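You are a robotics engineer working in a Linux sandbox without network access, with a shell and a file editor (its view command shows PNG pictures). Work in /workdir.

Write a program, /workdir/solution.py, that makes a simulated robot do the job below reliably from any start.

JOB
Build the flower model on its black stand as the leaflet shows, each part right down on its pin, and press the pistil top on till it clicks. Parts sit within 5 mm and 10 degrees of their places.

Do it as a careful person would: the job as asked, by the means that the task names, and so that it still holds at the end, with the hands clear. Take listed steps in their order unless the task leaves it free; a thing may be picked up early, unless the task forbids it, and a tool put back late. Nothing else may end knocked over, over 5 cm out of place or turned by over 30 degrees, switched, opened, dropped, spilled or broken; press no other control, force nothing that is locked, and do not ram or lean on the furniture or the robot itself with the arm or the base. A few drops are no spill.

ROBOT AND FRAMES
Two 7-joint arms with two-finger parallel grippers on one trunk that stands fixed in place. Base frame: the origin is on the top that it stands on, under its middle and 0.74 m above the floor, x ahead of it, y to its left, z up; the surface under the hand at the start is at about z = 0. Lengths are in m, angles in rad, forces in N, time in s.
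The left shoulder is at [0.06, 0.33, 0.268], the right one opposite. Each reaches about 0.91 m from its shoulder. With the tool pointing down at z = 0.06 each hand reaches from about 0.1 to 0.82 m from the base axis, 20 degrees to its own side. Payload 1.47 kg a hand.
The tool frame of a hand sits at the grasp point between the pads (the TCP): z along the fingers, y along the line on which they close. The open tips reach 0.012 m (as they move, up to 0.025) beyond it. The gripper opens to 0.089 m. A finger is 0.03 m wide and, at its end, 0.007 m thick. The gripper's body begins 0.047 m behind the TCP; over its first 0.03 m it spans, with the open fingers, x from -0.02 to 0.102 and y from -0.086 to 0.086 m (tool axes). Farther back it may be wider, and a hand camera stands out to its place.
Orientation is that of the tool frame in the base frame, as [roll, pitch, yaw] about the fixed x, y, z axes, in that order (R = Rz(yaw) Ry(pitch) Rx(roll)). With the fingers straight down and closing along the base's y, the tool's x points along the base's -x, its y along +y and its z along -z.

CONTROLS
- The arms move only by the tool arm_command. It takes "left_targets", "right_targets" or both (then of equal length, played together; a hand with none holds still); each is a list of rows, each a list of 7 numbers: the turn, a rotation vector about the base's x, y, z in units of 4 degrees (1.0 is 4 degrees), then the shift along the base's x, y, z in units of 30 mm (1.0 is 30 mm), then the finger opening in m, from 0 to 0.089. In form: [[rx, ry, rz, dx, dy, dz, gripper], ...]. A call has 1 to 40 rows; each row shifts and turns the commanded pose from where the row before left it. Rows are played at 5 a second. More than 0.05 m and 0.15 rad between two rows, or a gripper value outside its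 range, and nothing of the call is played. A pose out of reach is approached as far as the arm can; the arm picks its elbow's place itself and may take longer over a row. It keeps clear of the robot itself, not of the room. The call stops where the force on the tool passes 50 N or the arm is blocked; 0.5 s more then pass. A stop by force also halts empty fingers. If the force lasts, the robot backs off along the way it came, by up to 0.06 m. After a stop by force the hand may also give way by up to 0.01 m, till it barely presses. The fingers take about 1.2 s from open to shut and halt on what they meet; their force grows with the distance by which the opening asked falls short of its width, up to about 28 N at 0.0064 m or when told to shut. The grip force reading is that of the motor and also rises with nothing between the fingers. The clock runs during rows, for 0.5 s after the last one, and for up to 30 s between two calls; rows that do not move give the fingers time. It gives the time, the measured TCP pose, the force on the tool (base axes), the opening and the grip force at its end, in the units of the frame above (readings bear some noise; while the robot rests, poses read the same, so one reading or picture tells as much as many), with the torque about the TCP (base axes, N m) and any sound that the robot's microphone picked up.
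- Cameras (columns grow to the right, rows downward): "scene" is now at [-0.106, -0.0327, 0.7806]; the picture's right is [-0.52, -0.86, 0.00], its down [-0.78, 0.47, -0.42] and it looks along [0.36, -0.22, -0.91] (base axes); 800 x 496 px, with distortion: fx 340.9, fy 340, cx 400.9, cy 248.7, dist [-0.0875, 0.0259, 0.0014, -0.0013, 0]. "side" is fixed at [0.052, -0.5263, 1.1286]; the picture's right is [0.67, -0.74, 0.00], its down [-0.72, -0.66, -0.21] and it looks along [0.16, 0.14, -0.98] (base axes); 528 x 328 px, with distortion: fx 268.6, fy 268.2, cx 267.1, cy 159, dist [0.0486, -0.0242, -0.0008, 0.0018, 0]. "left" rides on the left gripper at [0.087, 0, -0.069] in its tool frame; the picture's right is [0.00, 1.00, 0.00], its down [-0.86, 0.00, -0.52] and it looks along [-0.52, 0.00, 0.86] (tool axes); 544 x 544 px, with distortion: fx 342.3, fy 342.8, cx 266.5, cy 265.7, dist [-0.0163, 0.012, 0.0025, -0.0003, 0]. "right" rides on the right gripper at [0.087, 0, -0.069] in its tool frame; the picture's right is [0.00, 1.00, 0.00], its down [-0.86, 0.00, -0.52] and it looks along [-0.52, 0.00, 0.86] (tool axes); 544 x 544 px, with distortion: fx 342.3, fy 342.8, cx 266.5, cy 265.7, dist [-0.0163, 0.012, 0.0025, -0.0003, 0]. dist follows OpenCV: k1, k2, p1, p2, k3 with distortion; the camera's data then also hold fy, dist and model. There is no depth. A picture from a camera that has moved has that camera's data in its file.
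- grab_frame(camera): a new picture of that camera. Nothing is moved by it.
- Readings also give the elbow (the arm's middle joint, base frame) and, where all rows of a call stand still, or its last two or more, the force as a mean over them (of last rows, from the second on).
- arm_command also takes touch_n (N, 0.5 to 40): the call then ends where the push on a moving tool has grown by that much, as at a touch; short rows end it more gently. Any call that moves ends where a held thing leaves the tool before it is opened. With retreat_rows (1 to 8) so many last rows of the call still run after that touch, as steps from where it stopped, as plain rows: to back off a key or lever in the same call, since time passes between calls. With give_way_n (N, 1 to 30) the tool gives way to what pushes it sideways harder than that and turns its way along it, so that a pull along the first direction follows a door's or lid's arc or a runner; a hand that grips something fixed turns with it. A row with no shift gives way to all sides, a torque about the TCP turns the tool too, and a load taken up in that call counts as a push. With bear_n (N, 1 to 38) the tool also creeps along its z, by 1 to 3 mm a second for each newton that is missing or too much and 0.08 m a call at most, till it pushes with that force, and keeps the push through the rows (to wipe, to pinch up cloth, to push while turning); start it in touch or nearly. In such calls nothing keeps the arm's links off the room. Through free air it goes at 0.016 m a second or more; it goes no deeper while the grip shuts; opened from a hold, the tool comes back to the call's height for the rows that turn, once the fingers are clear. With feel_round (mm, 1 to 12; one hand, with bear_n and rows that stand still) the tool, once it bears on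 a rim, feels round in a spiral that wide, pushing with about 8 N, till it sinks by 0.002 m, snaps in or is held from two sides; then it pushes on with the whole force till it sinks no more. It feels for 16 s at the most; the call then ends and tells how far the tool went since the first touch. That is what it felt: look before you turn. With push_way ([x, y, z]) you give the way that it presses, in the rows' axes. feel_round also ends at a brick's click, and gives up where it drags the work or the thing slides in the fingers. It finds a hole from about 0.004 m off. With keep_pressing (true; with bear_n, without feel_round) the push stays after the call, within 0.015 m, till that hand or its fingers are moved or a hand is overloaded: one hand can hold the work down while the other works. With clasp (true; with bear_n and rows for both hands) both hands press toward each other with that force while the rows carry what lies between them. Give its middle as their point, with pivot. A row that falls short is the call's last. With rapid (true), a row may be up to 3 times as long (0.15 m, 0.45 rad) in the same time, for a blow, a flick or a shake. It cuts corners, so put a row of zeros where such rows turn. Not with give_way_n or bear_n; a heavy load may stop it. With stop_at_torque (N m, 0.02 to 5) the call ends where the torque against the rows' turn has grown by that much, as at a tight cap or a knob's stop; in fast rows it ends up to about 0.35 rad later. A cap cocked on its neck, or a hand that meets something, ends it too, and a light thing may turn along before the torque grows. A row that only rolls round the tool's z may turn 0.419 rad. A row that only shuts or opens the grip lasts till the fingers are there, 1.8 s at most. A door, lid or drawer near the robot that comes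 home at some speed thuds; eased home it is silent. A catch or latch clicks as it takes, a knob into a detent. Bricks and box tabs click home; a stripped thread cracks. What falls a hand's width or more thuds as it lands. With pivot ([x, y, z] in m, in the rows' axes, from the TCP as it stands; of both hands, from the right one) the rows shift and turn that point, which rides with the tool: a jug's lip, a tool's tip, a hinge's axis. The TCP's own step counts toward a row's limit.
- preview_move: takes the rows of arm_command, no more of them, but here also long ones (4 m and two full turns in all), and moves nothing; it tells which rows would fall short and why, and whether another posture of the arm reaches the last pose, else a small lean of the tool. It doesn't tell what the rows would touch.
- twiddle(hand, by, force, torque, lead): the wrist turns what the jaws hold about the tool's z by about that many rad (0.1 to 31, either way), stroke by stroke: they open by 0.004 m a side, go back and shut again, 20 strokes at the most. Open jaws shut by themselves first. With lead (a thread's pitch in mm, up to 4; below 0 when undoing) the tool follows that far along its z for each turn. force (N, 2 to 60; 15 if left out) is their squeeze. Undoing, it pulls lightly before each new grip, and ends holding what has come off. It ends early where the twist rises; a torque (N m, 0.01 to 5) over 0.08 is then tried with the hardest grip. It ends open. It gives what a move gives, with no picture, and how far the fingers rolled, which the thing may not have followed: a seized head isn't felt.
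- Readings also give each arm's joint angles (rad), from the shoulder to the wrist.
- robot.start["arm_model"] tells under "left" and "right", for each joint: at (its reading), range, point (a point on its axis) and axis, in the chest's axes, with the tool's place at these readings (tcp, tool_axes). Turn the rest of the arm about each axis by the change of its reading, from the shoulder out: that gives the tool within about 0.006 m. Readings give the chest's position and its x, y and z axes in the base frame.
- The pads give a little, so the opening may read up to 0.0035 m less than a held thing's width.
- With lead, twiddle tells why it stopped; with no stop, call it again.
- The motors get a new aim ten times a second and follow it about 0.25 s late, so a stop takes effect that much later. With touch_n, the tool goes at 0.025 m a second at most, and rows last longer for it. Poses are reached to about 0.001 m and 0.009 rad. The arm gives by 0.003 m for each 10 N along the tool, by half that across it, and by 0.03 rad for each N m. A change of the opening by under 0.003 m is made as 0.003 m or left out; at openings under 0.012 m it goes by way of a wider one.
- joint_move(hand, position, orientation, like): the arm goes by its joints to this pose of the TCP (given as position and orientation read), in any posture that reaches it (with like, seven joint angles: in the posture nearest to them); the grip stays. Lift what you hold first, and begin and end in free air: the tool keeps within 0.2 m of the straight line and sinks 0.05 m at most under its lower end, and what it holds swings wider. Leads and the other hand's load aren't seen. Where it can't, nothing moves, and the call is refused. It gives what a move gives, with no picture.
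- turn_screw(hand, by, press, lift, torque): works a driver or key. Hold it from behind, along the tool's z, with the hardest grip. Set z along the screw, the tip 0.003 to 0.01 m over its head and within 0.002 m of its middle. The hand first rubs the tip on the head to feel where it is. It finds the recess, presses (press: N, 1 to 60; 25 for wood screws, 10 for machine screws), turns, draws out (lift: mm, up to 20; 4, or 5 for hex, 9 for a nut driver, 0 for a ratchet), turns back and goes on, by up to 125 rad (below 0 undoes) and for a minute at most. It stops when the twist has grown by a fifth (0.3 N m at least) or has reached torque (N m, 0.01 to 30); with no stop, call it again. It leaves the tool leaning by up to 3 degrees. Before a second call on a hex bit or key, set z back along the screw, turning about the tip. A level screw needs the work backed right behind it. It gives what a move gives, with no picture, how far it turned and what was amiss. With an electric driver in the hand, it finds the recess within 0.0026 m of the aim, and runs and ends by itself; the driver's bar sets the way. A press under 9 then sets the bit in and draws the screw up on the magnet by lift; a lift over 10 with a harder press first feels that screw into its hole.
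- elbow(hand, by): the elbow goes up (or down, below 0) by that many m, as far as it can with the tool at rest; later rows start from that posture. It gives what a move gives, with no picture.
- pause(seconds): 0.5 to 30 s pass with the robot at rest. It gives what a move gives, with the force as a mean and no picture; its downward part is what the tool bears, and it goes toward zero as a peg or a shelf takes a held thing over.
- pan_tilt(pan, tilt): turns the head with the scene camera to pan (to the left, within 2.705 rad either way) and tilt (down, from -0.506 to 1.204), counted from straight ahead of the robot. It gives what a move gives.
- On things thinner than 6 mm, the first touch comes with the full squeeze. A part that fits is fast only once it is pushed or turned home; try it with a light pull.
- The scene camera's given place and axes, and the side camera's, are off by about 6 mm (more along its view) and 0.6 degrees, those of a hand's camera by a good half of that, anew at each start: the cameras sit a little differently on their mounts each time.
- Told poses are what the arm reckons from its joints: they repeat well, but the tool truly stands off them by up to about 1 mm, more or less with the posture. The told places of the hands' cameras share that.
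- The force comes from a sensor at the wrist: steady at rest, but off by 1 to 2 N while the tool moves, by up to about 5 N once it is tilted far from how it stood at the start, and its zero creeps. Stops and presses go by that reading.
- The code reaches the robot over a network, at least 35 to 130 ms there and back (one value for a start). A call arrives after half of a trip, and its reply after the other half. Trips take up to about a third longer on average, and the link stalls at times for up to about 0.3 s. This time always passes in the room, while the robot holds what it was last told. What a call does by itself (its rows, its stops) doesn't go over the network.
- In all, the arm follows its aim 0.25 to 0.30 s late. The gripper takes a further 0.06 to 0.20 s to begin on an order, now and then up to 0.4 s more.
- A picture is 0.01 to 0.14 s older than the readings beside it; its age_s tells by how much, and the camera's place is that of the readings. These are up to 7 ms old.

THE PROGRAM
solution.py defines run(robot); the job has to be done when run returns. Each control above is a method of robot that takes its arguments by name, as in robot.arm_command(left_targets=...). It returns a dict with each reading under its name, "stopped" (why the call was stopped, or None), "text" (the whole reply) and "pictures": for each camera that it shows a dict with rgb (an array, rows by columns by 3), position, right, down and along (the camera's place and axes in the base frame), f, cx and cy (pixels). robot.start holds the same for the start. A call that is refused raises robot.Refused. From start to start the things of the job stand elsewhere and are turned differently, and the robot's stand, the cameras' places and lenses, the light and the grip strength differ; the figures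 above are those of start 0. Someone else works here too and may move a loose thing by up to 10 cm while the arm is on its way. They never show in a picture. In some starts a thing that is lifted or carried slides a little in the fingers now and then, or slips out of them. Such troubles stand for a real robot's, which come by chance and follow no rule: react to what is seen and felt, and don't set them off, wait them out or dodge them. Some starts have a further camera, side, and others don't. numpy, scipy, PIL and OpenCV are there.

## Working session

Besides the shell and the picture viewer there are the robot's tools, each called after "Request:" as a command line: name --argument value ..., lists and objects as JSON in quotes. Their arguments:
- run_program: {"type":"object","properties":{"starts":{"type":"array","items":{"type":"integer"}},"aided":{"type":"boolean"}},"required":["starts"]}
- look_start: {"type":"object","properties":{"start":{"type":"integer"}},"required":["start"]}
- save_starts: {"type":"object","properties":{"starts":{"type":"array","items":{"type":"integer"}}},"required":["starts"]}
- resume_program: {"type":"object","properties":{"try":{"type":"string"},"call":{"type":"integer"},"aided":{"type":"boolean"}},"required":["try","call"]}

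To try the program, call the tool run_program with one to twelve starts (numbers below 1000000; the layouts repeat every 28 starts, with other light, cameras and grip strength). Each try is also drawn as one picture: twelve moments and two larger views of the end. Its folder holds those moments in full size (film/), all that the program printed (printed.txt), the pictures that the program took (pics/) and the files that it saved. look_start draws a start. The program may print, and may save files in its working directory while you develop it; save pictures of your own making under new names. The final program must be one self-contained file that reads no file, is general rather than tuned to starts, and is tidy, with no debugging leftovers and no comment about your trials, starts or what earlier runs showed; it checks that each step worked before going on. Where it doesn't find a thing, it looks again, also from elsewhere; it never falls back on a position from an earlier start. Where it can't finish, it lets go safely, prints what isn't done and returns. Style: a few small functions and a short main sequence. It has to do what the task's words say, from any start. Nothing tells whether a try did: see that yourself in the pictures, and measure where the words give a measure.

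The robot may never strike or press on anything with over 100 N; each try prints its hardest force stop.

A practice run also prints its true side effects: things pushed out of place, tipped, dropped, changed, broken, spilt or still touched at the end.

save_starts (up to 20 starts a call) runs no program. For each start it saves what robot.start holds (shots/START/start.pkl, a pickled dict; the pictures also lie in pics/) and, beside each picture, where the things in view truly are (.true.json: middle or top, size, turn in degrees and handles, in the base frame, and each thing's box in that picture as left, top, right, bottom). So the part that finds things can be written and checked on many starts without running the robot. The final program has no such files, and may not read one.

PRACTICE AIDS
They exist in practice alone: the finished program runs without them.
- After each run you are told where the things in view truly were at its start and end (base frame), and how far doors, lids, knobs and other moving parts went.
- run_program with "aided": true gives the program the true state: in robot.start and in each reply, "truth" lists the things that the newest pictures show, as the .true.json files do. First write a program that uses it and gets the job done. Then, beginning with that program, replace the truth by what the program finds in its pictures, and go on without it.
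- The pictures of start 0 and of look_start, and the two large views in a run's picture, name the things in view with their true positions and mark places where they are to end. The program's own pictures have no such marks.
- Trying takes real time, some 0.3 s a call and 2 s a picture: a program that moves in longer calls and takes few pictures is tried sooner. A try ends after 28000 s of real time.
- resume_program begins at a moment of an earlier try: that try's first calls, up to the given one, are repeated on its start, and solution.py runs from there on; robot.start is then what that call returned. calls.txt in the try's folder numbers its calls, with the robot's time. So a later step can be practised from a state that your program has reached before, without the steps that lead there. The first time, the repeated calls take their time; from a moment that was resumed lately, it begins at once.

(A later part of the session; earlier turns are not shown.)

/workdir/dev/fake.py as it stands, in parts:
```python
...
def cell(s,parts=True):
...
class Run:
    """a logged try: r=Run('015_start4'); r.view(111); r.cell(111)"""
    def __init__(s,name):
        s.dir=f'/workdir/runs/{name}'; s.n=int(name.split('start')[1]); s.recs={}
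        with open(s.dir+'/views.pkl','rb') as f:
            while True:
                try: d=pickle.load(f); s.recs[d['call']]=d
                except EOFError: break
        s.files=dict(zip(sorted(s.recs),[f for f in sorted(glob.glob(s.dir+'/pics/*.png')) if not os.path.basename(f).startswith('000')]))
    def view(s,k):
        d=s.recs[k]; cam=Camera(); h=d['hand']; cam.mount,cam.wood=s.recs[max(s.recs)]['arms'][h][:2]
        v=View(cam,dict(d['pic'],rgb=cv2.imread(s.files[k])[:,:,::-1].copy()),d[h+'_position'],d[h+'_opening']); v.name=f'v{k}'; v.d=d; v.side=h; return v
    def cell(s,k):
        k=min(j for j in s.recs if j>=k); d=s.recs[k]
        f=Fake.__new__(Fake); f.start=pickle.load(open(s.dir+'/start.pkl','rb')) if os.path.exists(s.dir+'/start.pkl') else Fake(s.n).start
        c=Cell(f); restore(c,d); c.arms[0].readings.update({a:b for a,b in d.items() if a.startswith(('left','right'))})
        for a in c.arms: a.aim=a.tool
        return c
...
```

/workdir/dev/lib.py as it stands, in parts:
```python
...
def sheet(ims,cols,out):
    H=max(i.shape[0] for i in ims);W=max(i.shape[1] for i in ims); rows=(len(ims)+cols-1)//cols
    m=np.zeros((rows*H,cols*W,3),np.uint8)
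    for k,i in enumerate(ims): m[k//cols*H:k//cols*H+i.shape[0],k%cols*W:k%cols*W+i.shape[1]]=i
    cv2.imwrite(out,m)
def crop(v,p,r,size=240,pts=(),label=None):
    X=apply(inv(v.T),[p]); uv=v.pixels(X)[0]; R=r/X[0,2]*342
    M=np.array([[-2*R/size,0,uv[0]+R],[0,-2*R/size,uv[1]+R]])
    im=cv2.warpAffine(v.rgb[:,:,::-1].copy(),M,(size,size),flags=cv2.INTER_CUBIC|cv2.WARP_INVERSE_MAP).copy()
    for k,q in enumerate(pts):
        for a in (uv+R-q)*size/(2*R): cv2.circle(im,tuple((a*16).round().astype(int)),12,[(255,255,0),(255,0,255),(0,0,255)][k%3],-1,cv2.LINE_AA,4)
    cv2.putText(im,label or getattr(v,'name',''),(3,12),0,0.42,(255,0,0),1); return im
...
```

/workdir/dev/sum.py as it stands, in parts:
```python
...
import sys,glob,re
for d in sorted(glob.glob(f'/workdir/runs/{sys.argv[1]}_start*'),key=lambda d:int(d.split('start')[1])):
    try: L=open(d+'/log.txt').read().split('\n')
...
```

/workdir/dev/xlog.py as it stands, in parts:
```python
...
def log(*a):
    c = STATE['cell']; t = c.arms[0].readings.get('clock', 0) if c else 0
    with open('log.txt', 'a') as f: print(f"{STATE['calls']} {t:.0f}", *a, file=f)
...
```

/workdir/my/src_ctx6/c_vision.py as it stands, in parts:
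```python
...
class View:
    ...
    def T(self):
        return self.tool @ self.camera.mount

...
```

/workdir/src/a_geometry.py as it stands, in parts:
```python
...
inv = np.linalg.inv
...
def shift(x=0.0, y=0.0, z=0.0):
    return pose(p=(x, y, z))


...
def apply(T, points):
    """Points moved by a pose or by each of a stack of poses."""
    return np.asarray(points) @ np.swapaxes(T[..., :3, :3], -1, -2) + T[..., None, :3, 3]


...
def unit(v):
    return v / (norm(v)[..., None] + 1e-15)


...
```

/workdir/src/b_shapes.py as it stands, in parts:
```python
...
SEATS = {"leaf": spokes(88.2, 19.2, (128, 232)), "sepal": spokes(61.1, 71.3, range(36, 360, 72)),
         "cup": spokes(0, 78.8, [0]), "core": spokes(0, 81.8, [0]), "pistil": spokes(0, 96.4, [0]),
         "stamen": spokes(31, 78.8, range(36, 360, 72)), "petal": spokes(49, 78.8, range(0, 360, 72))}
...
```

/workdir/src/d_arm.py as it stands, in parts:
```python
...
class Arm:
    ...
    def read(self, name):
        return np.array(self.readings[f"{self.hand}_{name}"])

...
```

```bash
cd /workdir && awk '$1>=885' runs/021_start4/log.txt | grep -v "inspect\|before\|plan \|REFUSED" | awk '$1<=965 || $1>=1015' | cut -c1-130
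```

```text
894 2159   grip 78.6 open 77.2 F[ 0.7 -0.5  1.2] 
897 2163   held 0.56 [-0. -0.2 0.8][-0.2 0.8 -0.2] open 77.2 v897
902 2172   held 0.52 [0.2 0.2 -0.1][0.4 -0.2 0. ] open 77.2 v902
902 2172   stand 0.49 169 [0.8 -0.  0.9][0. -0.  0.9]
902 2172   to petal [-40. -29.] lean 1
904 2177   held 0.52 [-0.3 -0.2 0.7][-0.7 0.8 -0. ] open 77.2 v904
904 2177   stand 0.44 111 [1.2 0. 0.2][0.1 -0.1 0.8]
904 2177   try [0. 0.]
908 2186   slid 1.2 off [-0.8 -0.3] open 77.2 F[ 0.4 -0.4  1.2] stop
909 2186   stand 0.36 80 [0.2 0. 0. ][-0. -0.1 0. ]
909 2186   on pin 0.51 [-0.5 0.2 3.1][0.3 1.7 -0. ] v909
913 2193   stand 0.47 131 [0.1 -0.2 0.3][0. -0.1 -0. ]
913 2193   on pin 0.64 [-0.4 -0.  2.4][-1.1 3.4 -0. ] v912
916 2196   stand 0.53 285 [0.2 0.9 -1.8][-0.  0.  0.2]
919 2206   press left 4.6 open 0.0 F[ 0.6 -0.6  1.3] stop lean 24
921 2209 TROUBLE the petal isn't down on its pin
921 2209 petal aside [0.26, -0.07, 0.11] r w79+11 tip[48, 0, 38] lean 0/32 to [0.6, -0.42]
939 2250   grip 78.6 open 77.2 F[-0.6  0.5 -0.3] 
942 2255   held 0.48 [-1.3 -0.2 1.7][-0.1 1. -0.2] open 77.2 v942
947 2264   held 0.52 [1.1 -0.2 -1.6][-0.4 -1.2 -0.3] open 77.2 v947
947 2264   stand 0.0 0 [0. 0. 0.][0. 0. -0.]
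949 2273   down [-0.1 -0.2 -0.2][-0.1 0.2 -0.1] open 77.2 F[-0.2  1.4  0.3] 
952 2279 petal direct [0.28, 0.27, 0.04] r w78+11 tip[47, -6, 30] lean 3/0 to [0.3, -0.06]
1015 2409   stand 0.38 68 [-0.1 0.2 -1. ][0.  0. -0.2]
1015 2409   on pin 0.52 [0.2 0.1 2.2][-0.  1.3 0.3] v1015
1019 2416   stand 0.47 94 [0. 0. -1.][0.1 0. 0. ]
1019 2416   on pin 0.62 [-0.2 -0.  3. ][0.1 2.6 0.2] v1018
1022 2420   stand 0.51 240 [-0.5 0.3 -1.4][-0.1 -0.1 0.3]
1025 2430   press left 3.8 open 0.0 F[ 0.6 -0.4  1.5] stop lean 24
1027 2433 petal direct [0.56, -0.38, 0.01] r w79+11 tip[59, 0, 38] lean 8/24 to [0.31, -0.0]
1037 2457   DEVIATION [-0.3, -0.0, 0.3, -0.01, -0.02, 0.01, 0.01] [0.47, 0.03, -0.57, 2.31, -0.15, 0.41, -2.17]
1044 2471   grip 78.6 open 77.5 F[-0.6  0.7  0. ] 
1047 2475   held 0.42 [-0.4 -0.3 -1. ][-0.2 -0.1 -0.1] open 77.5 v1047
1047 2475   SLID? 0.42 [-0.4 -0.3 -1. ][-0.2 -0.1 -0.1] 148
1051 2489   held 0.47 [0.2 0.2 0.6][-0. -0.1 -0.2] open 77.5 v1051
1051 2489   stand 0.38 23 [-1.8 -7.  0.2][-0.  0.  0.1]
1051 2489   to petal [-40.  29.] lean 12
1053 2494   held 0.51 [0.1 -0.2 -0.1][-0.1 -0.3 0.1] open 77.5 v1053
1053 2494   stand 0.44 61 [-0.4 -1.9 -1.7][-0.  0.  0.6]
1053 2494   try [0. 0.]
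1055 2500   slid 13.0 off [0.3 0.6] open 77.5 F[ 1.   0.9 -1. ] stop
1057 2501   held 0.5 [-0.3 0.1 0.3][0.  0.5 -0.1] open 77.5 v1057
1057 2501   stand 0.42 62 [0.2 -0.2 -2. ][0. 0. 1.7]
1057 2501   try [0. 0.]
1059 2506   slid 16.8 off [0.7 1.3] open 77.5 F[ 0.6  1.8 -0.2] stop
1061 2507   held 0.47 [-1.4 0.1 2. ][-0.1 1.9 -0.1] open 77.5 v1061
1061 2507   stand 0.37 50 [-1.  1.2 -0.8][0. 0. 0.7]
1061 2507   try [-2.  0.]
1065 2517   slid -0.8 off [-0.3  1. ] open 77.5 F[-0.7  1.2  0.6] 
1066 2517   stand 0.25 70 [0.4 0.3 0.7][-0.  0. -1.2]
1066 2517   on pin 0.07 [0.1 0.4 16.2][-0.4 -0.1 -0.7] v1066
1068 2520   held 0.11 [-1.9 -0.  1.4][-1.5 2.5 -1.1] open 77.5 v1068
1068 2520   SLID? 0.5 [-11.  0.4 21.2][0.1 18.6 -0.5] 141
1068 2520   stand 0.46 35 [0.6 -1.7 -1.5][0. -0.  0.7]
1070 2536 TROUBLE the petal doesn't go onto its pin
1072 2538   held 0.56 [0. -0.2 -0.4][-0.5 -0. -0. ] open 77.5 v1072
1075 2543   held 0.44 [-0.2 -0.1 -0.3][-0.  0.2 0.1] open 77.5 v1075
1075 2543   SLID? 0.44 [-0.2 -0. -0.3][0. 0.2 0.1] 147
1075 2543   stand 0.23 4 [-0.8 1.6 0.4][-0. -0. -0.]
1077 2557   down [1.  0.5 -0.4][-0.1 -0.  0. ] open 77.5 F[-0.4  1.  -0.8] 
1080 2563 petal direct [0.56, -0.36, 0.0] r w79+11 tip[69, 0, 46] lean 4/36 to [0.31, -0.01]
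1093 2588   grip 78.6 open 77.2 F[-0.2  2.   1.9] 
1096 2593   held 0.5 [-0.8 -1.1 -1.7][-0.1 0.1 0.7] open 77.2 v1096
1100 2599   held 0.54 [-0.2 -0.2 0.1][0.2 0.3 0.3] open 77.2 v1100
1100 2599   stand 0.26 16 [-1.1 0.9 -0.2][-0.  0. -0.6]
1100 2599   to petal [-40.  29.] lean 36
1102 2604   held 0.55 [0.3 0.5 0.6][0.5 -0.4 -0.4] open 77.2 v1102
1102 2604   stand 0.44 43 [-0.  0.2 -0.1][0. -0.  1.2]
1102 2604   try [0. 0.]
1104 2609   slid 15.6 off [-0.4  0.9] open 77.2 F[ 1.   0.  -1.7] stop
1106 2610   held 0.53 [-1.1 -0.  1.4][-0.1 1.3 -0. ] open 77.2 v1106
1106 2610   stand 0.41 39 [-0.1 -0.1 0.1][-0.  0.  1.8]
1106 2610   try [0. 0.]
1108 2614   slid 16.1 off [0.1 1.1] open 77.2 F[ 1.1  0.  -0.7] stop
1110 2616   held 0.49 [-0.6 -0.  0.9][-0.2 0.6 -0.1] open 77.2 v1110
1110 2616   stand 0.36 31 [0.1 -0.3 0.1][-0.  0.  1.2]
1110 2616   try [-2.  0.]
1112 2620   slid 16.2 off [0.2 0.5] open 77.2 F[ 1.3 -0.5 -1.6] stop
1114 2621   held 0.52 [-0.3 0.1 0.4][0.  0.4 -0.1] open 77.2 v1114
1114 2621   stand 0.37 26 [-0.3 0.4 0.2][-0.  0.  1.6]
1114 2621   try [2. 0.]
1118 2631   slid -0.6 off [-0.4  0.5] open 77.2 F[-0.6 -1.   1.4] 
1119 2631   stand 0.21 10 [-0.8 1.2 0.5][-0.  0. -0.1]
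1119 2631   on pin 0.52 [-1.7 0.2 0.2][-0.2 0.2 -0.3] v1119
1123 2638   stand 0.21 100 [0.3 0.7 -1.2][-0. -0.  0.2]
1123 2638 TROUBLE the stand is no longer where it was
1161 2692 survey [342.5 -41.5  1.3][0.  0. -17.2] 
1165 2703   stand 0.42 122 [-0.6 -0.2 -4.1][-0. -0. -0.7]
1168 2711   stand 0.28 128 [-0.7 -1.4 -1. ][0. -0. -0.4]
1171 2716   stand 0.47 126 [-0.7 0.1 -0.7][-0.  0.1 -0. ]
1171 2716 COMPLETE
1173 2722 END real 4996 cpu 477
```

```bash
cd /workdir && cat > dev/pins.py <<'E'
"""pins.py 021 kind: per insertion: seat, tries, on-pin fit, press"""
import sys,glob,re
for d in sorted(glob.glob(f'/workdir/runs/{sys.argv[1]}_start*'),key=lambda d:int(d.split('start')[1])):
    try: L=open(d+'/log.txt').read().split('\n')
    except FileNotFoundError: continue
    rows=[];cur=None;plan=''
    for l in L:
        w=l.split()
        if len(w)<3: continue
        if w[2]=='plan': plan=' '.join(w[3:]).split(' to ')[0]
        if w[2]=='to':
            cur=dict(kind=w[3],call=w[0],seat=''.join(w[4:-2]),plan=plan,slid=[],pin='',press='',st=''); rows.append(cur)
        elif cur is None: continue
        elif w[2]=='slid': cur['slid'].append(w[3])
        elif w[2]=='stand': st=re.findall(r'-?\d+\.?\d*',l.split('[')[1])[2]
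        elif w[2]=='on': cur['pin']=' '.join(w[4:-1]); cur['st']=st
        elif w[2]=='press': cur['press']+=f' press {w[4]} (stand {st})'
    for r in rows:
        if r['kind'] in sys.argv[2:]: print(d.split('start')[1],r['call'],r['seat'],r['plan'].replace(' ',''),','.join(r['slid']),'|',r['pin'],'st',r['st'],r['press'])
E
python dev/pins.py 021 petal
```

```text
0 794 [49.0.] lw78+11tip[47,-6,33]lean3/0 0.8 | 0.65 [0.5 -0.1 0.9][-1.3 1.5 -0.8] st -0.5 
0 824 [-40.-29.] lw78+11tip[47,-6,30]lean2/0 0.7 | 0.58 [-0.1 -0. 1.5][-1.8 1.8 -1. ] st 0.1 
0 855 [15.-47.] lw79+11tip[57,0,30]lean2/0 1.9 | 0.63 [-0.5 -0.1 3.1][-0.9 3.4 0. ] st -0.3  press 3.6 (stand -0.9)
0 895 [15.47.] rw79+11tip[57,0,30]lean2/0 1.7 | 0.64 [-0.5 -0.5 2.8][-0.1 3.5 0.5] st -0.2  press 2.2 (stand 0.4)
0 935 [-40.29.] rw79+11tip[56,0,37]lean8/24 15.7,-0.7 | 0.53 [-0.8 0.4 2.1][-0.3 2.3 1.7] st 0.7  press 3.2 (stand -0.6)
1 939 [49.-0.] lw79+11tip[57,0,30]lean2/0 0.6 | 0.68 [-0.4 0.4 3.3][0.4 3.7 0.6] st 0.1  press 3.6 (stand -0.8)
1 983 [-40.-29.] rw79+11tip[57,0,30]lean2/0 3.0 | 0.62 [-0.4 0.1 2.4][-0.9 3.5 -0.1] st 0.3  press 1.4 (stand 1.6)
1 1024 [15.47.] lw79+11tip[69,0,46]lean3/36 13.5,14.2,-0.3 | 0.64 [0.3 -0.3 1.3][-0.3 2.1 -0.2] st -0.3 
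1 1070 [15.-47.] lw79+11tip[48,0,33]lean14/24 0.6 | 0.62 [0.1 0.4 1.3][-0.4 1.9 0.1] st -0.4 
1 1103 [-40.29.] lw79+11tip[56,0,37]lean9/24 0.4 | 0.67 [0.1 0.3 1.4][0.2 1.7 0.1] st 0.1 
3 686 [49.0.] rw79+11tip[57,0,30]lean2/0 1.3 | 0.62 [-0.3 -0.1 2.9][0.8 3.4 0.7] st -0.2  press 2.8 (stand 0.2)
3 724 [15.47.] rw78+11tip[47,-6,30]lean2/0 0.9 | 0.62 [0.5 0.2 1.5][-1.4 2.1 0.1] st 0.7 
3 755 [-40.-29.] rw79+11tip[57,0,30]lean2/0 1.1 | 0.65 [-0.2 -0.3 2.2][-0.6 3.1 -0.1] st 0.2  press 3.1 (stand -0.7)
3 800 [15.-47.] rw79+11tip[69,0,46]lean3/36 17.3,2.4 | 0.7 [-0.3 0. 1.8][0. 2.8 1.1] st -0.4 
3 859 [-40.29.] rw79+11tip[56,0,37]lean8/24 12.1,15.0,-0.4 | 0.63 [-0.5 -0.1 1.1][0.5 2.3 -0.2] st 0.7 
4 830 [49.0.] lw78+11tip[47,-6,30]lean2/0 0.9 | 0.63 [-0.1 -0.3 2. ][-1.3 2.1 -0.6] st -0.7  press 3.4 (stand -0.9)
4 869 [15.47.] rw78+11tip[67,-7,33]lean2/0 -0.5 | 0.58 [-0.3 0.1 0.7][3. 1.2 2.2] st -0.3 
4 902 [-40.-29.] lw79+11tip[57,0,30]lean2/0 1.2 | 0.64 [-0.4 -0. 2.4][-1.1 3.4 -0. ] st 0.3  press 4.6 (stand -1.8)
4 973 [-40.-29.] rw78+11tip[64,-5,30]lean2/0 15.0,1.5 | 0.66 [0.3 -0.6 -0.1][0.8 0.1 0.8] st -1.4 
4 1008 [15.-47.] lw79+11tip[48,0,30]lean2/0 1.0 | 0.62 [-0.2 -0. 3. ][0.1 2.6 0.2] st -1.  press 3.8 (stand -1.4)
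4 1051 [-40.29.] rw79+11tip[46,0,36]lean20/12 13.0,16.8,-0.8 | 0.07 [0.1 0.4 16.2][-0.4 -0.1 -0.7] st 0.7 
4 1100 [-40.29.] rw79+11tip[69,0,46]lean3/36 15.6,16.1,16.2,-0.6 | 0.52 [-1.7 0.2 0.2][-0.2 0.2 -0.3] st 0.5 
6 913 [49.0.] rw78+11tip[64,-5,30]lean2/0 0.2 | 0.62 [-0.1 0.3 2.8][2. 1.7 -0.4] st -1.7  press 2.7 (stand -0.1)
6 952 [15.47.] lw78+11tip[45,-7,38]lean38/36 1.0 | 0.63 [0.1 -0.7 2. ][-1.4 2.8 -0.5] st -0.5  press 3.1 (stand -0.6)
6 996 [-40.29.] rw79+11tip[57,0,30]lean2/0 1.6 | 0.64 [-0.3 0. 2.7][0.6 3.4 0.4] st -0.1  press 3.8 (stand -1.1)
6 1035 [-40.-29.] rw79+11tip[57,0,30]lean2/0 1.2 | 0.65 [-0.5 -0.1 3.1][-0.4 3.5 -0.1] st -0.4  press 4.4 (stand -1.7)
6 1105 [-40.-29.] rw79+11tip[45,0,38]lean32/0 1.0 | 0.66 [-0.2 -0. 2.4][-0.6 3.1 -0.3] st -0.1  press 4.2 (stand -1.5)
6 1140 [-40.-29.] rw79+11tip[57,0,30]lean3/0 1.3 | 0.65 [-0.4 0. 2.9][-0.3 3.6 0.2] st 0.1  press 4.6 (stand -1.6)
6 1176 [-40.-29.] rw79+11tip[57,0,30]lean3/0 1.9 | 0.67 [-0.3 -0. 3. ][-0.2 3.6 0.4] st -0.1  press 4.5 (stand -1.8)
6 1213 [-40.-29.] rw79+11tip[57,0,30]lean3/0 1.4 | 0.67 [0. -0.1 3. ][-0.1 3.7 0.4] st -0.7  press 4.6 (stand -1.8)
6 1248 [-40.-29.] rw79+11tip[57,0,30]lean3/0 1.6 | 0.67 [-0.4 -0.1 3.1][-0.5 3.6 0.1] st -0.3  press 4.3 (stand -1.5)
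6 1284 [-40.-29.] rw79+11tip[57,0,30]lean3/0 1.4 | 0.66 [-0.5 0. 3.1][-0.3 3.7 0.3] st -0.1  press 4.3 (stand -1.6)
6 1320 [-40.-29.] rw79+11tip[57,0,30]lean3/0 1.7 | 0.66 [-0.4 -0.1 3.2][-0.3 3.6 0.3] st -0.2  press 4.3 (stand -1.5)
6 1383 [15.-47.] rw79+11tip[56,0,37]lean8/24 13.4,16.1,-0.1 | 0.64 [-0. -0.2 2.2][0.7 1.7 -1. ] st -0.6  press 3.8 (stand -1.3)
11 581 [49.0.] lw78+11tip[64,-5,30]lean2/0 1.2 | 0.64 [0.2 0.5 2.1][2.3 1.2 0.1] st -1.6  press 3.6 (stand -1.)
11 622 [15.47.] rw78+11tip[64,-5,30]lean2/0 2.5 | 0.61 [-0.4 0.2 4.2][1.9 3.5 -0.4] st -1.4  press 3.7 (stand -1.)
11 664 [-40.-29.] lw79+11tip[57,0,30]lean2/0 0.6 | 0.6 [-0.4 -0. 2.3][-1.2 3. -0.1] st -0.2  press 3.6 (stand -1.2)
11 701 [15.-47.] lw79+11tip[57,0,30]lean2/0 1.7 | 0.61 [-0.4 0.3 3. ][-0.2 3.5 -0.3] st -0.4  press 4.3 (stand -1.9)
11 771 [15.-47.] lw79+11tip[48,0,38]lean38/0 1.3 | 0.61 [-0.1 -0. 2.5][-0.2 3. -0. ] st -0.5  press 3.9 (stand -1.5)
11 808 [-40.29.] lw79+11tip[56,0,37]lean8/24 -1.0 | 0.64 [-0.3 -0.1 1.7][-0.1 2.2 -0.3] st 0.6 
12 604 [49.0.] lw78+11tip[47,-6,30]lean3/0 0.2 | 0.61 [0.1 -0.2 2. ][-2.2 1.3 -1.1] st -0.6 
12 636 [15.47.] lw79+11tip[57,0,30]lean2/0 0.6 | 0.63 [-0.6 -0.6 3.6][-0. 3.5 0.4] st -0.6  press 3.2 (stand -0.8)
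12 673 [-40.-29.] lw78+11tip[45,-7,33]lean14/12 2.2 | 0.69 [-0. -0.1 1.9][-3.4 1.9 -0.8] st -0.6 
12 701 [15.-47.] lw79+11tip[57,0,30]lean2/0 2.0 | 0.6 [0.1 0.1 2.4][-1.1 2.8 -0.2] st -1.  press 3.5 (stand -1.2)
12 768 [-40.29.] lw79+11tip[69,0,46]lean3/36 0.0 | 0.6 [-0.9 0.1 0.1][1.3 2.3 0. ] st 1.1 
13 683 [49.0.] lw78+11tip[55,-1,37]lean15/12 0.6 | 0.59 [0.4 0.2 2. ][-0.1 1.9 -0.2] st -0.6 
13 717 [15.47.] lw78+11tip[49,-5,30]lean2/0 1.0 | 0.58 [0.4 0.4 2.2][-2.4 2. 0. ] st 0.2  press 3.4 (stand -0.2)
13 753 [-40.-29.] lw79+11tip[57,0,30]lean2/0 0.3 | 0.69 [-0.4 -0.3 2.7][-0.8 3.4 0. ] st 0.4  press 3.0 (stand -0.6)
13 804 [15.-47.] lw78+11tip[64,-5,30]lean2/0 1.6 | 0.66 [-0.3 0.6 4.8][1.1 3.6 -1.1] st -1.  press 3.8 (stand -0.8)
13 843 [-40.29.] lw79+11tip[57,0,30]lean3/0 1.9 | 0.64 [-0.6 0.2 3.1][0.5 3.6 0.1] st -0.2  press 4.5 (stand -1.5)
13 912 [-40.29.] rw79+11tip[56,0,37]lean8/24 -0.2 | 0.65 [-0.6 -0.3 1.4][0.3 2.2 0.2] st 0.2 
```

```bash
cd /workdir && cat src/b_shapes.py | sed -n 55,156p
```

```text
        normals = np.cross(corners[:, 1] - corners[:, 0], corners[:, 2] - corners[:, 0])
        self.normals, self.area = unit(normals), norm(normals).sum() / 2
        sides = np.sort(self.faces[:, [0, 1, 1, 2, 2, 0]].reshape(-1, 2), axis=1)
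        order = np.lexsort(sides.T)
        self.edges, self.neighbours = sides[order[::2]], (order // 3).reshape(-1, 2)
        self.creases = self.normals[self.neighbours].prod(1).sum(1) < 0.6
        self.centre = (self.vertices.min(0) + self.vertices.max(0)) / 2
        self.radius = norm(self.vertices - self.centre).max()
        random, count = np.random.default_rng(0), int(6 * self.area / spacing ** 2)
        face = random.choice(len(corners), count, p=norm(normals) / (2 * self.area))
        points = (corners[face] * random.dirichlet([1, 1, 1], count)[..., None]).sum(1)
        self.samples, self.sample_normals = points[:400], self.normals[face[:400]]
        rims = [np.linspace(a, b, int(2 * norm(b - a) / spacing)) for a, b in self.vertices[self.edges[self.creases]]]
        points = np.vstack([self.vertices, *rims, points])
        self.points = points[np.unique((points // spacing).astype(int), axis=0, return_index=True)[1]]


def tip_reach(opening):
    """How far the fingertips stand beyond the TCP."""
    return np.sqrt(0.055 ** 2 - (opening / 2 - 0.009) ** 2) - 0.030


def gripper(opening):
    """The fingers, and what a hand's camera sees of the rest of the hand."""
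    finger = [block((-14.6, 14.6, 0, 2.08, -38), (-14.6, 14.6, 0, 2.08, -2.85), (-12.8, 12.8, 0, 2.08, -1.05)),
              block((-15.9, 15.9, 2.08, 7, -41), (-15.9, 15.9, 2.08, 7, -2.3), (-13.6, 13.6, 2.08, 7, 0)),
              block((-7.7, 7.7, 7, 14.21, -45), (-7.7, 7.7, 7, 14, -11.15), (-3.1, 3.1, 7, 14, -6.55))]
    links = block((-16, 16, -2, 55, -75), (-16, 16, 1, 30, -38))
    sides = [turn("z", side) @ shift(0, opening / 2, tip_reach(opening)) for side in (0, np.pi)]
    return (Shape([placed(T, solid) for solid in finger for T in sides], 0.02),
            Shape([placed(T, links) for T in sides] + [block((-22, 30, -53, 53, -60), (-22, 30, -53, 53, -46))], 0.02))


def spokes(radius, height, angles):
    return [turn("z", angle * DEG) @ shift(radius * MM, 0, height * MM) for angle in angles]


def board(flat_pins, round_pins):
    return Shape([box(236, 251, 10)] + [placed(shift(x * MM, y * MM, BOARD_TOP), pin) for pin, spots in
                                        ((FLAT_PIN, flat_pins), (ROUND_PIN, round_pins)) for x, y in spots], 0.0025)


BOARD_TOP = 0.010
LEAFLET = block((0, 150, -210, 210, 0), (0, 150, -210, 210, 6), (149, 150, -210, 210, 264))
FLAT_PIN = block((-4.4, 4.4, -1.45, 1.45, 0), (-4.4, 4.4, -1.45, 1.45, 13), (-3.2, 3.2, -0.6, 0.6, 16.5))
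ROUND_PIN = lathe([(1.8, 0), (1.8, 10.2), (0.8, 12.7)], 8)
SEATS = {"leaf": spokes(88.2, 19.2, (128, 232)), "sepal": spokes(61.1, 71.3, range(36, 360, 72)),
         "cup": spokes(0, 78.8, [0]), "core": spokes(0, 81.8, [0]), "pistil": spokes(0, 96.4, [0]),
         "stamen": spokes(31, 78.8, range(36, 360, 72)), "petal": spokes(49, 78.8, range(0, 360, 72))}
SHAPES = {
    "stand": Shape([lathe([(100, 0), (100, 15.8), (97.2, 18.6)], 60), lathe([(8, 18.6), (8, 64.5)], 8),
                    lathe([(65, 64.3), (71.2, 68), (70.5, 71.3)], 60), lathe([(40.5, 71.3), (40.5, 78.8)], 40),
                    lathe([(2.35, 78.8), (2.35, 113.3), (1, 115.8)], 8)]
                   + [placed(T, box(20, 15, 7.5)) for T in spokes(47.5, 71.3, range(0, 360, 72))]
                   + [placed(T, FLAT_PIN) for T in SEATS["leaf"] + SEATS["sepal"] + SEATS["petal"]]
                   + [placed(T, ROUND_PIN) for T in SEATS["stamen"]], 0.0025),
    "left board": board([(x, y) for x in (-100, 15.5) for y in (-83.5, 0, 83.5)], []),
    "right board": board([(47, y) for y in (-98.5, -49, 0, 49, 98.5)] + [(-90, -89)],
                         [(-10, y) for y in (-52, -13, 26, 65, 104)] + [(-71.5, 36)]),
    "column": Shape([lathe([(64, 0), (64, 12), (48, 14), (48, 260)], 16),
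                     block((-105, -40, -20, 20, 15), (-105, -40, -20, 20, 70))], 0.004),
    "trunk": Shape([lathe([(51, 0), (51, 15), (36, 30), (36, 85)], 16), lathe([(20, 105), (20, 400)], 8),
                    block((-110, 76, -29, 29, 85), (-110, 76, -29, 29, 106))], 0.004),
    "leaflet": Shape([LEAFLET], 0.005),
    "spices": Shape([box(122, 172, 30), placed(shift(-0.102, 0.075), lathe([(10, 0), (10, 22)], 8)),
                     block((-84, 11, 128, 500, 0), (-84, 11, 128, 500, 70)),
                     placed(shift(0.208, 0.315), LEAFLET)]
                    + [placed(shift(x * MM, y * MM), lathe([(14, 30), (14, 107)], 10))
                       for x, y in ((-32, 58), (-32, 0), (-32, -58), (35, -58), (35, 0))], 0.004),
    "leaf": Shape([box(15.4, 12.3, 21.1), blade([
        (6.9, 20.4, 3.8, 0.4), (16.8, 26.0, 12.8, 0.7), (27.5, 30.5, 19.1, 1.7), (39.0, 33.7, 22.3, 2.4),
        (51.0, 35.1, 22.1, 2.5), (63.2, 34.3, 18.3, 1.8), (75.7, 31.3, 11.6, 1.1), (88.0, 26.5, 1.6, 0.6)])]),
    "sepal": Shape([box(15.5, 12.3, 21.3), blade([
        (7.0, 20.5, 4.1, 0.7), (13.8, 25.0, 9.4, 1.0), (21.5, 28.0, 12.1, 2.0), (30.0, 29.1, 12.3, 2.9),
        (38.8, 28.1, 10.3, 3.1), (47.5, 25.4, 7.2, 2.4), (56.0, 21.6, 3.8, 1.2), (63.8, 17.5, 0.5, 0)])]),
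    "petal": Shape([box(15.8, 12.5, 23.2), blade([
        (8.2, 21.7, 7.4, 1.1), (18.9, 26.2, 19.7, 1.3), (30.7, 31.4, 29.2, 1.4), (43.0, 37.0, 36.0, 1.3),
        (55.7, 42.5, 39.2, 1.2), (68.5, 47.4, 37.8, 1.3), (81.0, 50.6, 30.0, 1.9), (91.2, 51.6, 13.8, 2.9)], 2.2)]),
    "cup": Shape([lathe([(14.9, 0), (16.5, 14.4), (13, 14.4), (13, 3)], 24)]),
    "core": Shape([lathe([(2.6, 12), (2.6, 0), (8.5, 0), (9.5, 2.5), (9.5, 21.7), (8.5, 24.2),
                          (2.6, 24.2), (2.6, 12.1)])]),
    "pistil": Shape([lathe([(16.5, 0), (15.3, 5.5), (11.9, 13.5), (9.3, 15), (8.7, 18.5), (5.2, 23.3), (3.9, 31.3),
                            (3.6, 55.9), (9.1, 61.1), (9.5, 67.6), (6.9, 73.9)])]),
    "stamen": Shape([lathe([(5.8, 0), (5.9, 14), (3.1, 20.4), (2.7, 43), (6.2, 46.3), (6.9, 48.6), (7.4, 57.4),
                            (6.3, 62.2), (3, 64)], 16)])}
BLADED = ("leaf", "sepal", "petal")


class Thing:
    """Something of a known shape at a pose."""

    def __init__(self, kind, T):
        self.kind, self.T, self.shape = kind, T, SHAPES[kind]
        self.worth, self.seat, self.tries = 0.0, None, 0

    @property
    def centre(self):
        return apply(self.T, [self.shape.centre])[0]

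    @property
    def points(self):
        return apply(self.T, self.shape.points)
```

```bash
cd /workdir/dev && cat > t20.py <<'E'
from fake import *
r=Run(sys.argv[1]); a,b=int(sys.argv[2]),int(sys.argv[3]); kind,i=sys.argv[4],int(sys.argv[5])
ims=[]
for k in sorted(r.recs):
    if a<=k<=b:
        v=r.view(k); c=r.cell(k); p=(c.stand.T@SEATS[kind][i]@shift(z=0.008))[:3,3]
        X=apply(inv(v.T),[p])[0]
        if X[2]>0.05 and X[2]<0.3 and max(abs(X[:2]/X[2]))<0.7: ims.append(crop(v,p,0.022,300,label=f'{k} d{X[2]*1000:.0f} el{np.degrees(np.arcsin(unit(v.T[:3,3]-p)[2])):.0f}'))
sheet(ims[:12],4,'/workdir/my/v.png')
E
python t20.py 021_start6 1036 1070 petal 3
```

```text
(no output)
```

View /workdir/my/v.png

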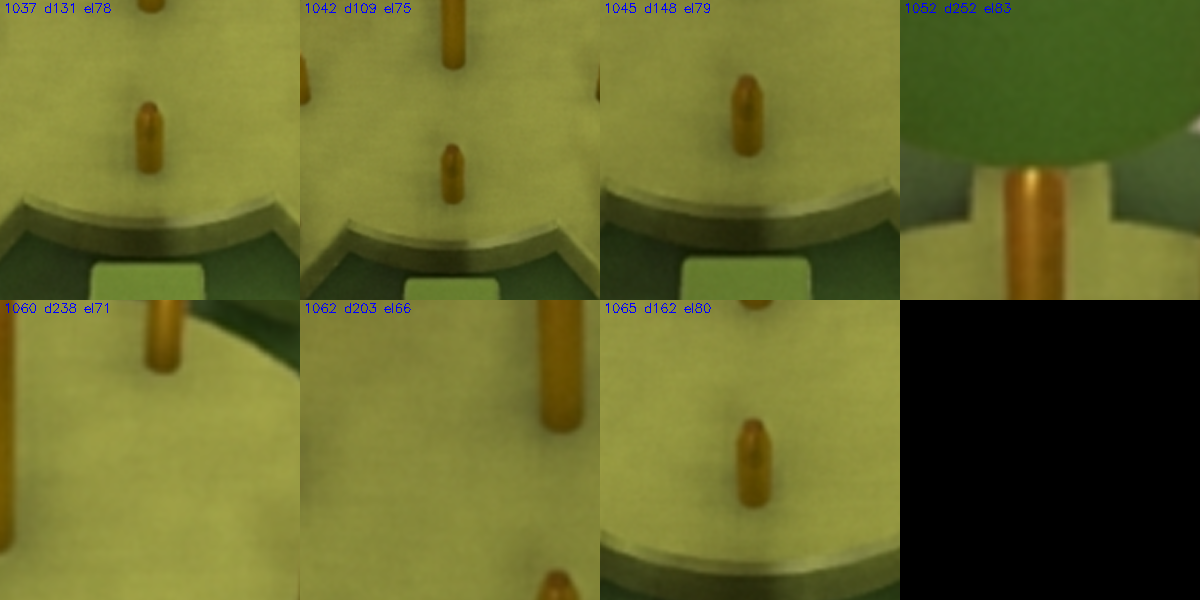

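```bash
cd /workdir && ls runs/021_start6/pics | wc -l; ls runs/021_start6/pics | sed -n '1,14p;200,206p' | tr '\n' ' '; ls runs/021_start6/pics | tail -4; grep -c grab runs/021_start6/calls.txt
```

```text
796
000_left.json 000_left.png 000_right.json 000_right.png 000_scene.json 000_scene.png 000_side.json 000_side.png 006_right.json 006_right.png 008_right.json 008_right.png 011_right.json 011_right.png 1291_right.png 1295_right.json 1295_right.png 1303_right.json 1303_right.png 1305_right.json 1305_right.png 985_right.json
985_right.png
989_right.json
989_right.png
394
```

```bash
cd /workdir/dev && sed -i "s|for f in sorted(glob.glob(s.dir+'/pics/\*.png')) if|for f in sorted(glob.glob(s.dir+'/pics/*.png'),key=lambda f:int(os.path.basename(f).split('_')[0])) if|" fake.py && python t20.py 021_start6 1036 1070 petal 3
```

```text
(no output)
```

View /workdir/my/v.png

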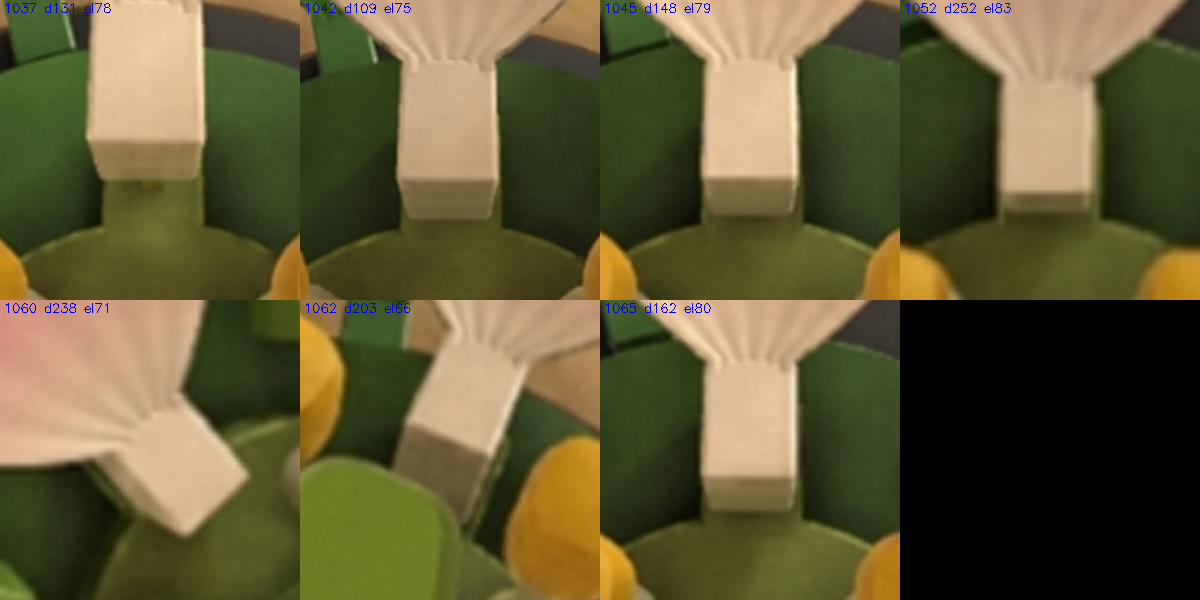

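```bash
cd /workdir && for k in leaf sepal cup core pistil stamen; do echo == $k; python dev/pins.py 021 $k | awk '{print}' | cut -c1-125 | awk -v k=$k '(k!="sepal" && k!="stamen") || NR%3==0 || /,[0-9-]+\.[0-9] \|/'; done
```

```text
== leaf
0 82 [-54.70.] rw45+11tip[53,0,28]lean11/12 0.1 | 0.66 [-0.1 0.2 0.7][-0.4 1.2 0.2] st 0.2 
0 170 [-54.-70.] rw45+11tip[45,0,24]lean18/0 0.9 | 0.55 [-0.1 -0.5 0.7][1. 1.2 0.4] st 0.1 
1 112 [-54.70.] rw45+11tip[45,0,24]lean18/0 1.1 | 0.6 [-0.3 -0.6 1.3][-0.5 2. 0.3] st 0.4 
1 192 [-54.-70.] lw45+11tip[45,0,24]lean18/0 -0.2 | 0.65 [-0.2 0.1 2.1][-0. 1.5 0.1] st -0.6 
2 326 [-54.70.] rw45+11tip[45,0,24]lean17/0 1.4 | 0.64 [0.1 -0.2 1.1][0. 1.2 0.3] st -0.3 
3 60 [-54.70.] rw45+11tip[45,0,24]lean1/0 0.3 | 0.64 [0.2 -0.1 0.5][-0.2 0.6 -0.8] st 0.5 
3 130 [-54.-70.] rw45+11tip[45,0,24]lean18/0 0.9 | 0.62 [-0.2 -0.5 1.6][0.1 1.3 0. ] st -0.2 
4 60 [-54.-70.] lw45+11tip[56,0,26]lean13/12 1.6 | 0.66 [-0.2 0.1 1.5][-0.1 1.5 0.6] st 0.2 
4 153 [-54.70.] lw45+11tip[59,0,27]lean6/12 1.1 | 0.65 [-0.1 -0. 1.4][0.4 1.3 -0.5] st -0.1 
6 93 [-54.-70.] rw45+11tip[45,0,24]lean11/0 1.5 | 0.65 [-0.2 -0.6 1.9][-1. 1.8 0.1] st -0. 
6 160 [-54.70.] rw45+11tip[52,0,31]lean5/12 13.0,0.1 | 0.67 [-0.1 -0.2 1.3][-0.1 1.1 -0.6] st -0.1 
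8 172 [-54.70.] rw45+11tip[42,0,29]lean19/36 20.0,0.9 | 0.59 [-0.2 0.2 -1.4][-0.2 -0. -0.5] st 1.2 
8 236 [-54.-70.] lw45+11tip[53,0,28]lean5/12 1.1 | 0.67 [-0.1 -0.3 1.1][-0.6 1. -0.4] st 0.7 
11 56 [-54.-70.] lw45+11tip[36,0,24]lean1/0 0.1 | 0.66 [-0. -0.1 0.8][-0.1 0.8 -0.2] st -0.3 
11 112 [-54.70.] rw45+11tip[45,0,24]lean17/0 0.7 | 0.61 [0.2 0.1 0.5][-0.8 1.4 0.4] st 0.2 
12 57 [-54.70.] lw45+11tip[33,0,24]lean2/0 -0.2 | 0.66 [-0. -0.1 0.7][0.4 1.1 -0.1] st -0. 
12 115 [-54.-70.] rw45+11tip[56,0,26]lean6/12 -0.3 | 0.65 [-0. -0.3 1.1][0.1 0.8 -0.1] st -0.1 
13 94 [-54.-70.] lw45+11tip[59,0,32]lean11/36 0.3 | 0.67 [-0.2 0. 2.5][1.5 1.5 -1.6] st -0.2 
13 124 [-54.70.] lw45+11tip[39,0,24]lean25/0 13.2,0.7 | 0.64 [-0.1 -0.1 1.6][-0.3 1.3 -0. ] st 0.1 
== sepal
0 231 [-61.0.] rw12+11tip[-10,0,12]lean16/0 20.1,20.0,16.8,2.9 | 0.59 [0.2 -0.1 0.6][0.2 2.3 0.6] st 0.7 
0 279 [49.-36.] lw25+11tip[28,0,19]lean5/12 0.9 | 0.75 [-0.1 -0.1 1.5][-0.7 1.3 -0.3] st -0.1 
0 338 [-19.-58.] rw25+11tip[28,0,19]lean3/12 13.6,1.0 | 0.57 [-0.1 -0.1 -0.3][-1. 0.1 -0.2] st 1. 
1 268 [-19.58.] rw25+11tip[28,0,19]lean3/12 -0.0 | 0.72 [-0.1 -0.6 0.2][-0.6 1. -0.1] st -0.1 
1 367 [49.36.] rw12+11tip[-10,0,12]lean17/0 0.2 | 0.71 [-0.1 0.1 0.4][0. 0.4 -1.4] st 0.8 
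3 189 [-61.0.] rw25+11tip[28,0,19]lean4/12 1.4 | 0.72 [-0.3 -0.2 1. ][-0.1 0.5 -0.1] st -0.1 
3 224 [49.-36.] rw25+11tip[25,0,18]lean8/24 15.0,15.6,16.8,0.3 | 0.74 [0.2 0.2 1. ][0.3 1.2 0.5] st -0.2 
3 333 [-19.-58.] rw6+11tip[30,-4,28]lean1/76 16.9,14.9,0.9 | 0.52 [-0.3 0.1 2.5][-0.4 -2.1 -2.3] st -1.6  press 1.4 (stand 0.
4 264 [49.-36.] rw25+11tip[28,0,19]lean4/12 1.1 | 0.71 [-0.2 -0. 1.3][-0.4 0.7 -0.4] st -0.8 
6 194 [-19.58.] rw25+11tip[28,0,19]lean14/12 1.6 | 0.69 [-0.1 -0.4 0.7][-0.1 1. -0.9] st 0.3 
6 278 [49.36.] rw25+11tip[28,0,19]lean4/12 1.3 | 0.74 [0.1 -0. 0.8][0.7 0.6 0.1] st -0.3 
8 328 [-61.0.] rw25+11tip[28,0,19]lean3/12 14.1,0.0 | 0.71 [-0.1 0.1 0.6][0.4 0.9 -0.4] st 0.5 
8 364 [49.-36.] rw12+11tip[-10,0,12]lean7/0 12.2,0.5 | 0.67 [0.2 0.6 0.1][0.7 1.5 -0.3] st 1. 
11 141 [-19.58.] rw25+11tip[28,0,19]lean3/12 0.6 | 0.65 [-0.1 -0.1 0.9][-0.7 0.5 -0.1] st -0.2 
11 205 [49.-36.] rw25+11tip[28,0,19]lean4/12 16.6,15.7,17.3,1.0 | 0.67 [0.4 -0.2 0.7][-0.1 0.7 -0.8] st 0.1 
11 248 [49.36.] rw25+11tip[28,0,19]lean4/12 0.9 | 0.77 [0.4 0.2 1. ][0. 1.1 -0.1] st -0.1 
12 181 [-61.0.] lw12+11tip[-4,0,11]lean19/36 0.5 | 0.6 [-0. 0. -0.6][-0.1 -2.3 -0.6] st 0.5 
12 269 [-19.-58.] rw12+11tip[-10,0,14]lean6/0 1.6 | 0.76 [-0.1 0.2 0.7][-0.1 1.6 0.9] st -0.3 
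13 222 [49.-36.] rw25+11tip[28,0,19]lean14/12 1.3 | 0.79 [-0.3 0. 0.8][-0.3 0.7 0.2] st 0.3 
== cup
0 385 [0.0.] lw33+11tip[-14,0,13]lean24/24 1.7 | 0.73 [0.2 -0.1 1.5][-0.1 0.2 -0.2] st -0.1 
1 448 [-0.0.] rw33+11tip[-11,0,12]lean24/24 35.1,35.2,35.2,33.9,34.9,34.5,35.1,34.6,34.8,35.0,34.8,-1.2 | 0.66 [-0.5 -0. 0.6]
3 388 [0.-0.] rw33+11tip[-2,0,10]lean24/24 0.8 | 0.76 [-0.1 -0.3 1.2][0.4 0.2 0.6] st 0.6 
4 356 [0.-0.] rw33+11tip[-11,0,12]lean24/24 1.0 | 0.39 [-0.1 -0.1 0.3][-0.7 0.3 0.1] st -0.2 
6 342 [-0.0.] rw33+11tip[-11,0,12]lean24/24 33.7,32.3,32.6,37.5,34.7,36.3,36.5,36.1,37.3,37.3,37.5,37.3 |  st  
6 433 [0.0.] rw33+11tip[-11,0,12]lean24/24 3.2 | 0.83 [-0.3 0.1 2.1][0.5 1.6 0.8] st 0.3 
11 311 [-0.0.] rw33+11tip[-11,0,12]lean24/24 0.9 | 0.64 [-0.2 -0. 0.7][0. 0.4 -0.2] st 0.8 
12 305 [0.0.] rw33+11tip[-11,0,12]lean24/24 2.5 | 0.86 [-0.6 -0.3 3.2][-0.4 1.5 -0.2] st -0.7 
13 309 [-0.0.] rw33+11tip[-11,0,12]lean24/24 34.1,1.4 | 0.74 [0.2 -0.2 1.4][0.1 -0.1 -0.2] st 0.6 
== core
0 538 [0.0.] rw19+11tip[-12,0,25]lean36/36 2.1 | 0.42 [0. -0.4 1.4][-0.8 1.2 0.3] st 0.8 
1 523 [-0.0.] rw19+11tip[0,0,14]lean0/0 1.8 | 0.38 [-0. -0.1 2.6][-0.8 -1. -0.2] st 0.8 
3 417 [0.-0.] rw19+11tip[0,0,14]lean0/0 1.7 | 0.51 [0.1 0. 2.2][0.7 -1.2 -0.1] st 0.6 
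4 576 [0.0.] lw19+11tip[13,0,26]lean48/48 33.2,31.7,2.7 | 0.41 [-0.4 -0.2 8.6][1.1 -2.1 0.2] st 0.6 
6 486 [-0.-0.] rw19+11tip[0,0,14]lean0/0 1.9 | 0.39 [0.1 -0.2 3.4][-1.5 -3.6 0.3] st 0.5 
11 348 [0.0.] rw19+11tip[0,0,14]lean0/0 1.8 | 0.47 [0. 0.2 3.4][0.4 -1.6 -0.1] st -0.3 
12 335 [0.0.] rw19+11tip[0,0,14]lean0/0 1.4 | 0.52 [-0. 0. 2.3][0.7 -1.2 -0.2] st -0.1 
13 401 [0.0.] rw19+11tip[0,0,14]lean0/0 1.4 | 0.4 [-0.1 -0. 3. ][0.3 -2.6 0.4] st 0.4 
== pistil
0 569 [0.0.] rw8+11tip[3,0,29]lean49/48 1.0 | 0.52 [0.2 0.2 -1.3][-0.2 0.8 0.2] st 0.7  press -0.9 (stand 0.)
1 578 [0.0.] rw19+11tip[0,0,52]lean37/60 -1.1 | 0.32 [0. 0.4 -1. ][0.5 1.8 0.1] st 0.9  press -0.4 (stand -0.6)
3 485 [0.-0.] rw8+11tip[-1,0,32]lean37/60 0.3 | 0.51 [0.7 0.2 6. ][-0.1 -3.9 0.1] st 0.6  press -0.8 (stand -0.3)
4 616 [0.0.] rw8+11tip[3,0,30]lean36/60 2.2 | 0.57 [-0. -0.4 -0.2][0. -0.6 0.2] st 0.1  press -2.1 (stand 0.2)
6 586 [0.-0.] rw19+11tip[-1,0,56]lean38/60 4.9,10.5,10.9,11.1,10.8,10.9,11.1,11.3,11.0,10.8,10.6,10.4 | 0.24 [0.2 -0.3 -2.2][
6 701 [0.0.] rw19+11tip[0,0,54]lean0/0 -0.6 | 0.53 [-0.5 0.2 -0.1][-0.3 0.4 0.1] st 0.2  press -0.7 (stand -0.2)
11 377 [0.0.] rw19+11tip[0,0,54]lean0/0 0.2 | 0.56 [-0.5 -0.3 0.3][-0.3 0.3 -0.1] st -0.4  press -1.0 (stand 0.2)
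12 400 [0.-0.] rw19+11tip[3,0,54]lean37/60 0.1 | 0.54 [0. 0.1 0.1][0.1 -0.5 -0. ] st -0.7  press 0.9 (stand -2.1)
13 474 [0.0.] rw19+11tip[5,0,54]lean57/48 -0.4 | 0.54 [0.4 -0.1 -0.3][0.1 1.7 -0.4] st 0.7  press 0.2 (stand -0.7)
== stamen
0 675 [25.-18.] rw15+11tip[0,0,45]lean0/0 -1.7 | 0.55 [-0.4 -0. 2.4][-0.1 -0.5 0.2] st -0.5  press -0.1 (stand 1.1)
1 621 [-10.29.] rw15+11tip[0,0,45]lean0/0 1.9 | 0.49 [-0.2 -0. 3.5][-0.2 -1. -0.1] st -1.  press 3.8 (stand -2.3)
1 737 [25.18.] rw15+11tip[0,0,45]lean0/0 -1.7 | 0.51 [-0.3 0. 2.7][0.2 -0.9 -0.2] st -0.  press 2.0 (stand -0.5)
1 783 [-10.-29.] rw15+11tip[0,0,45]lean0/0 11.6,11.8,11.9,12.5,13.0,13.2,13.6 |  st  
3 522 [-10.29.] rw15+11tip[0,0,45]lean0/0 0.5 | 0.58 [-0.4 -0.2 2.7][0.1 -1.1 -0. ] st 0.2  press 1.0 (stand 0.)
3 628 [25.18.] rw15+11tip[0,0,45]lean0/0 0.2 | 0.61 [-0.3 0. 0.9][-0.3 -0.3 0.1] st 0.7 
4 693 [25.-18.] rw15+11tip[0,0,45]lean0/0 1.3 | 0.52 [-0.4 -0.1 3.9][-0.5 -0.9 -0.1] st -1.4  press 1.0 (stand -0.5)
4 789 [-10.-29.] rw15+11tip[0,0,45]lean0/0 1.1 | 0.53 [-0.2 -0. 2.1][0.2 -0.4 0.2] st -1.3  press 1.9 (stand -1.1)
6 818 [25.-18.] rw15+11tip[0,0,45]lean0/0 0.9 | 0.65 [-0.1 0. 1.1][-0.4 -0. 0.4] st -0.4 
11 414 [-10.29.] rw15+11tip[0,0,45]lean0/0 0.4 | 0.58 [-0.2 0. 3.1][-0.3 -1.1 0.2] st 0.  press 0.6 (stand 0.6)
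11 512 [25.18.] rw15+11tip[0,0,45]lean0/0 1.7 | 0.52 [-0.3 0.2 2.3][0.2 -0.7 0.4] st -0.9  press 2.6 (stand -1.4)
12 473 [-31.0.] rw15+11tip[0,0,45]lean0/0 0.9 | 0.69 [-0.2 -0.2 1.8][-0.1 -0.7 -0.5] st -0.2 
12 571 [-10.-29.] rw15+11tip[0,0,45]lean0/0 0.8 | 0.74 [-0.1 -0.2 1.3][-0.2 -0.5 -0. ] st -0.8 
13 589 [25.-18.] lw15+11tip[0,0,45]lean0/0 0.4 | 0.59 [-0.4 0.1 1.3][-0.1 -0.5 0.1] st 0.8 
```

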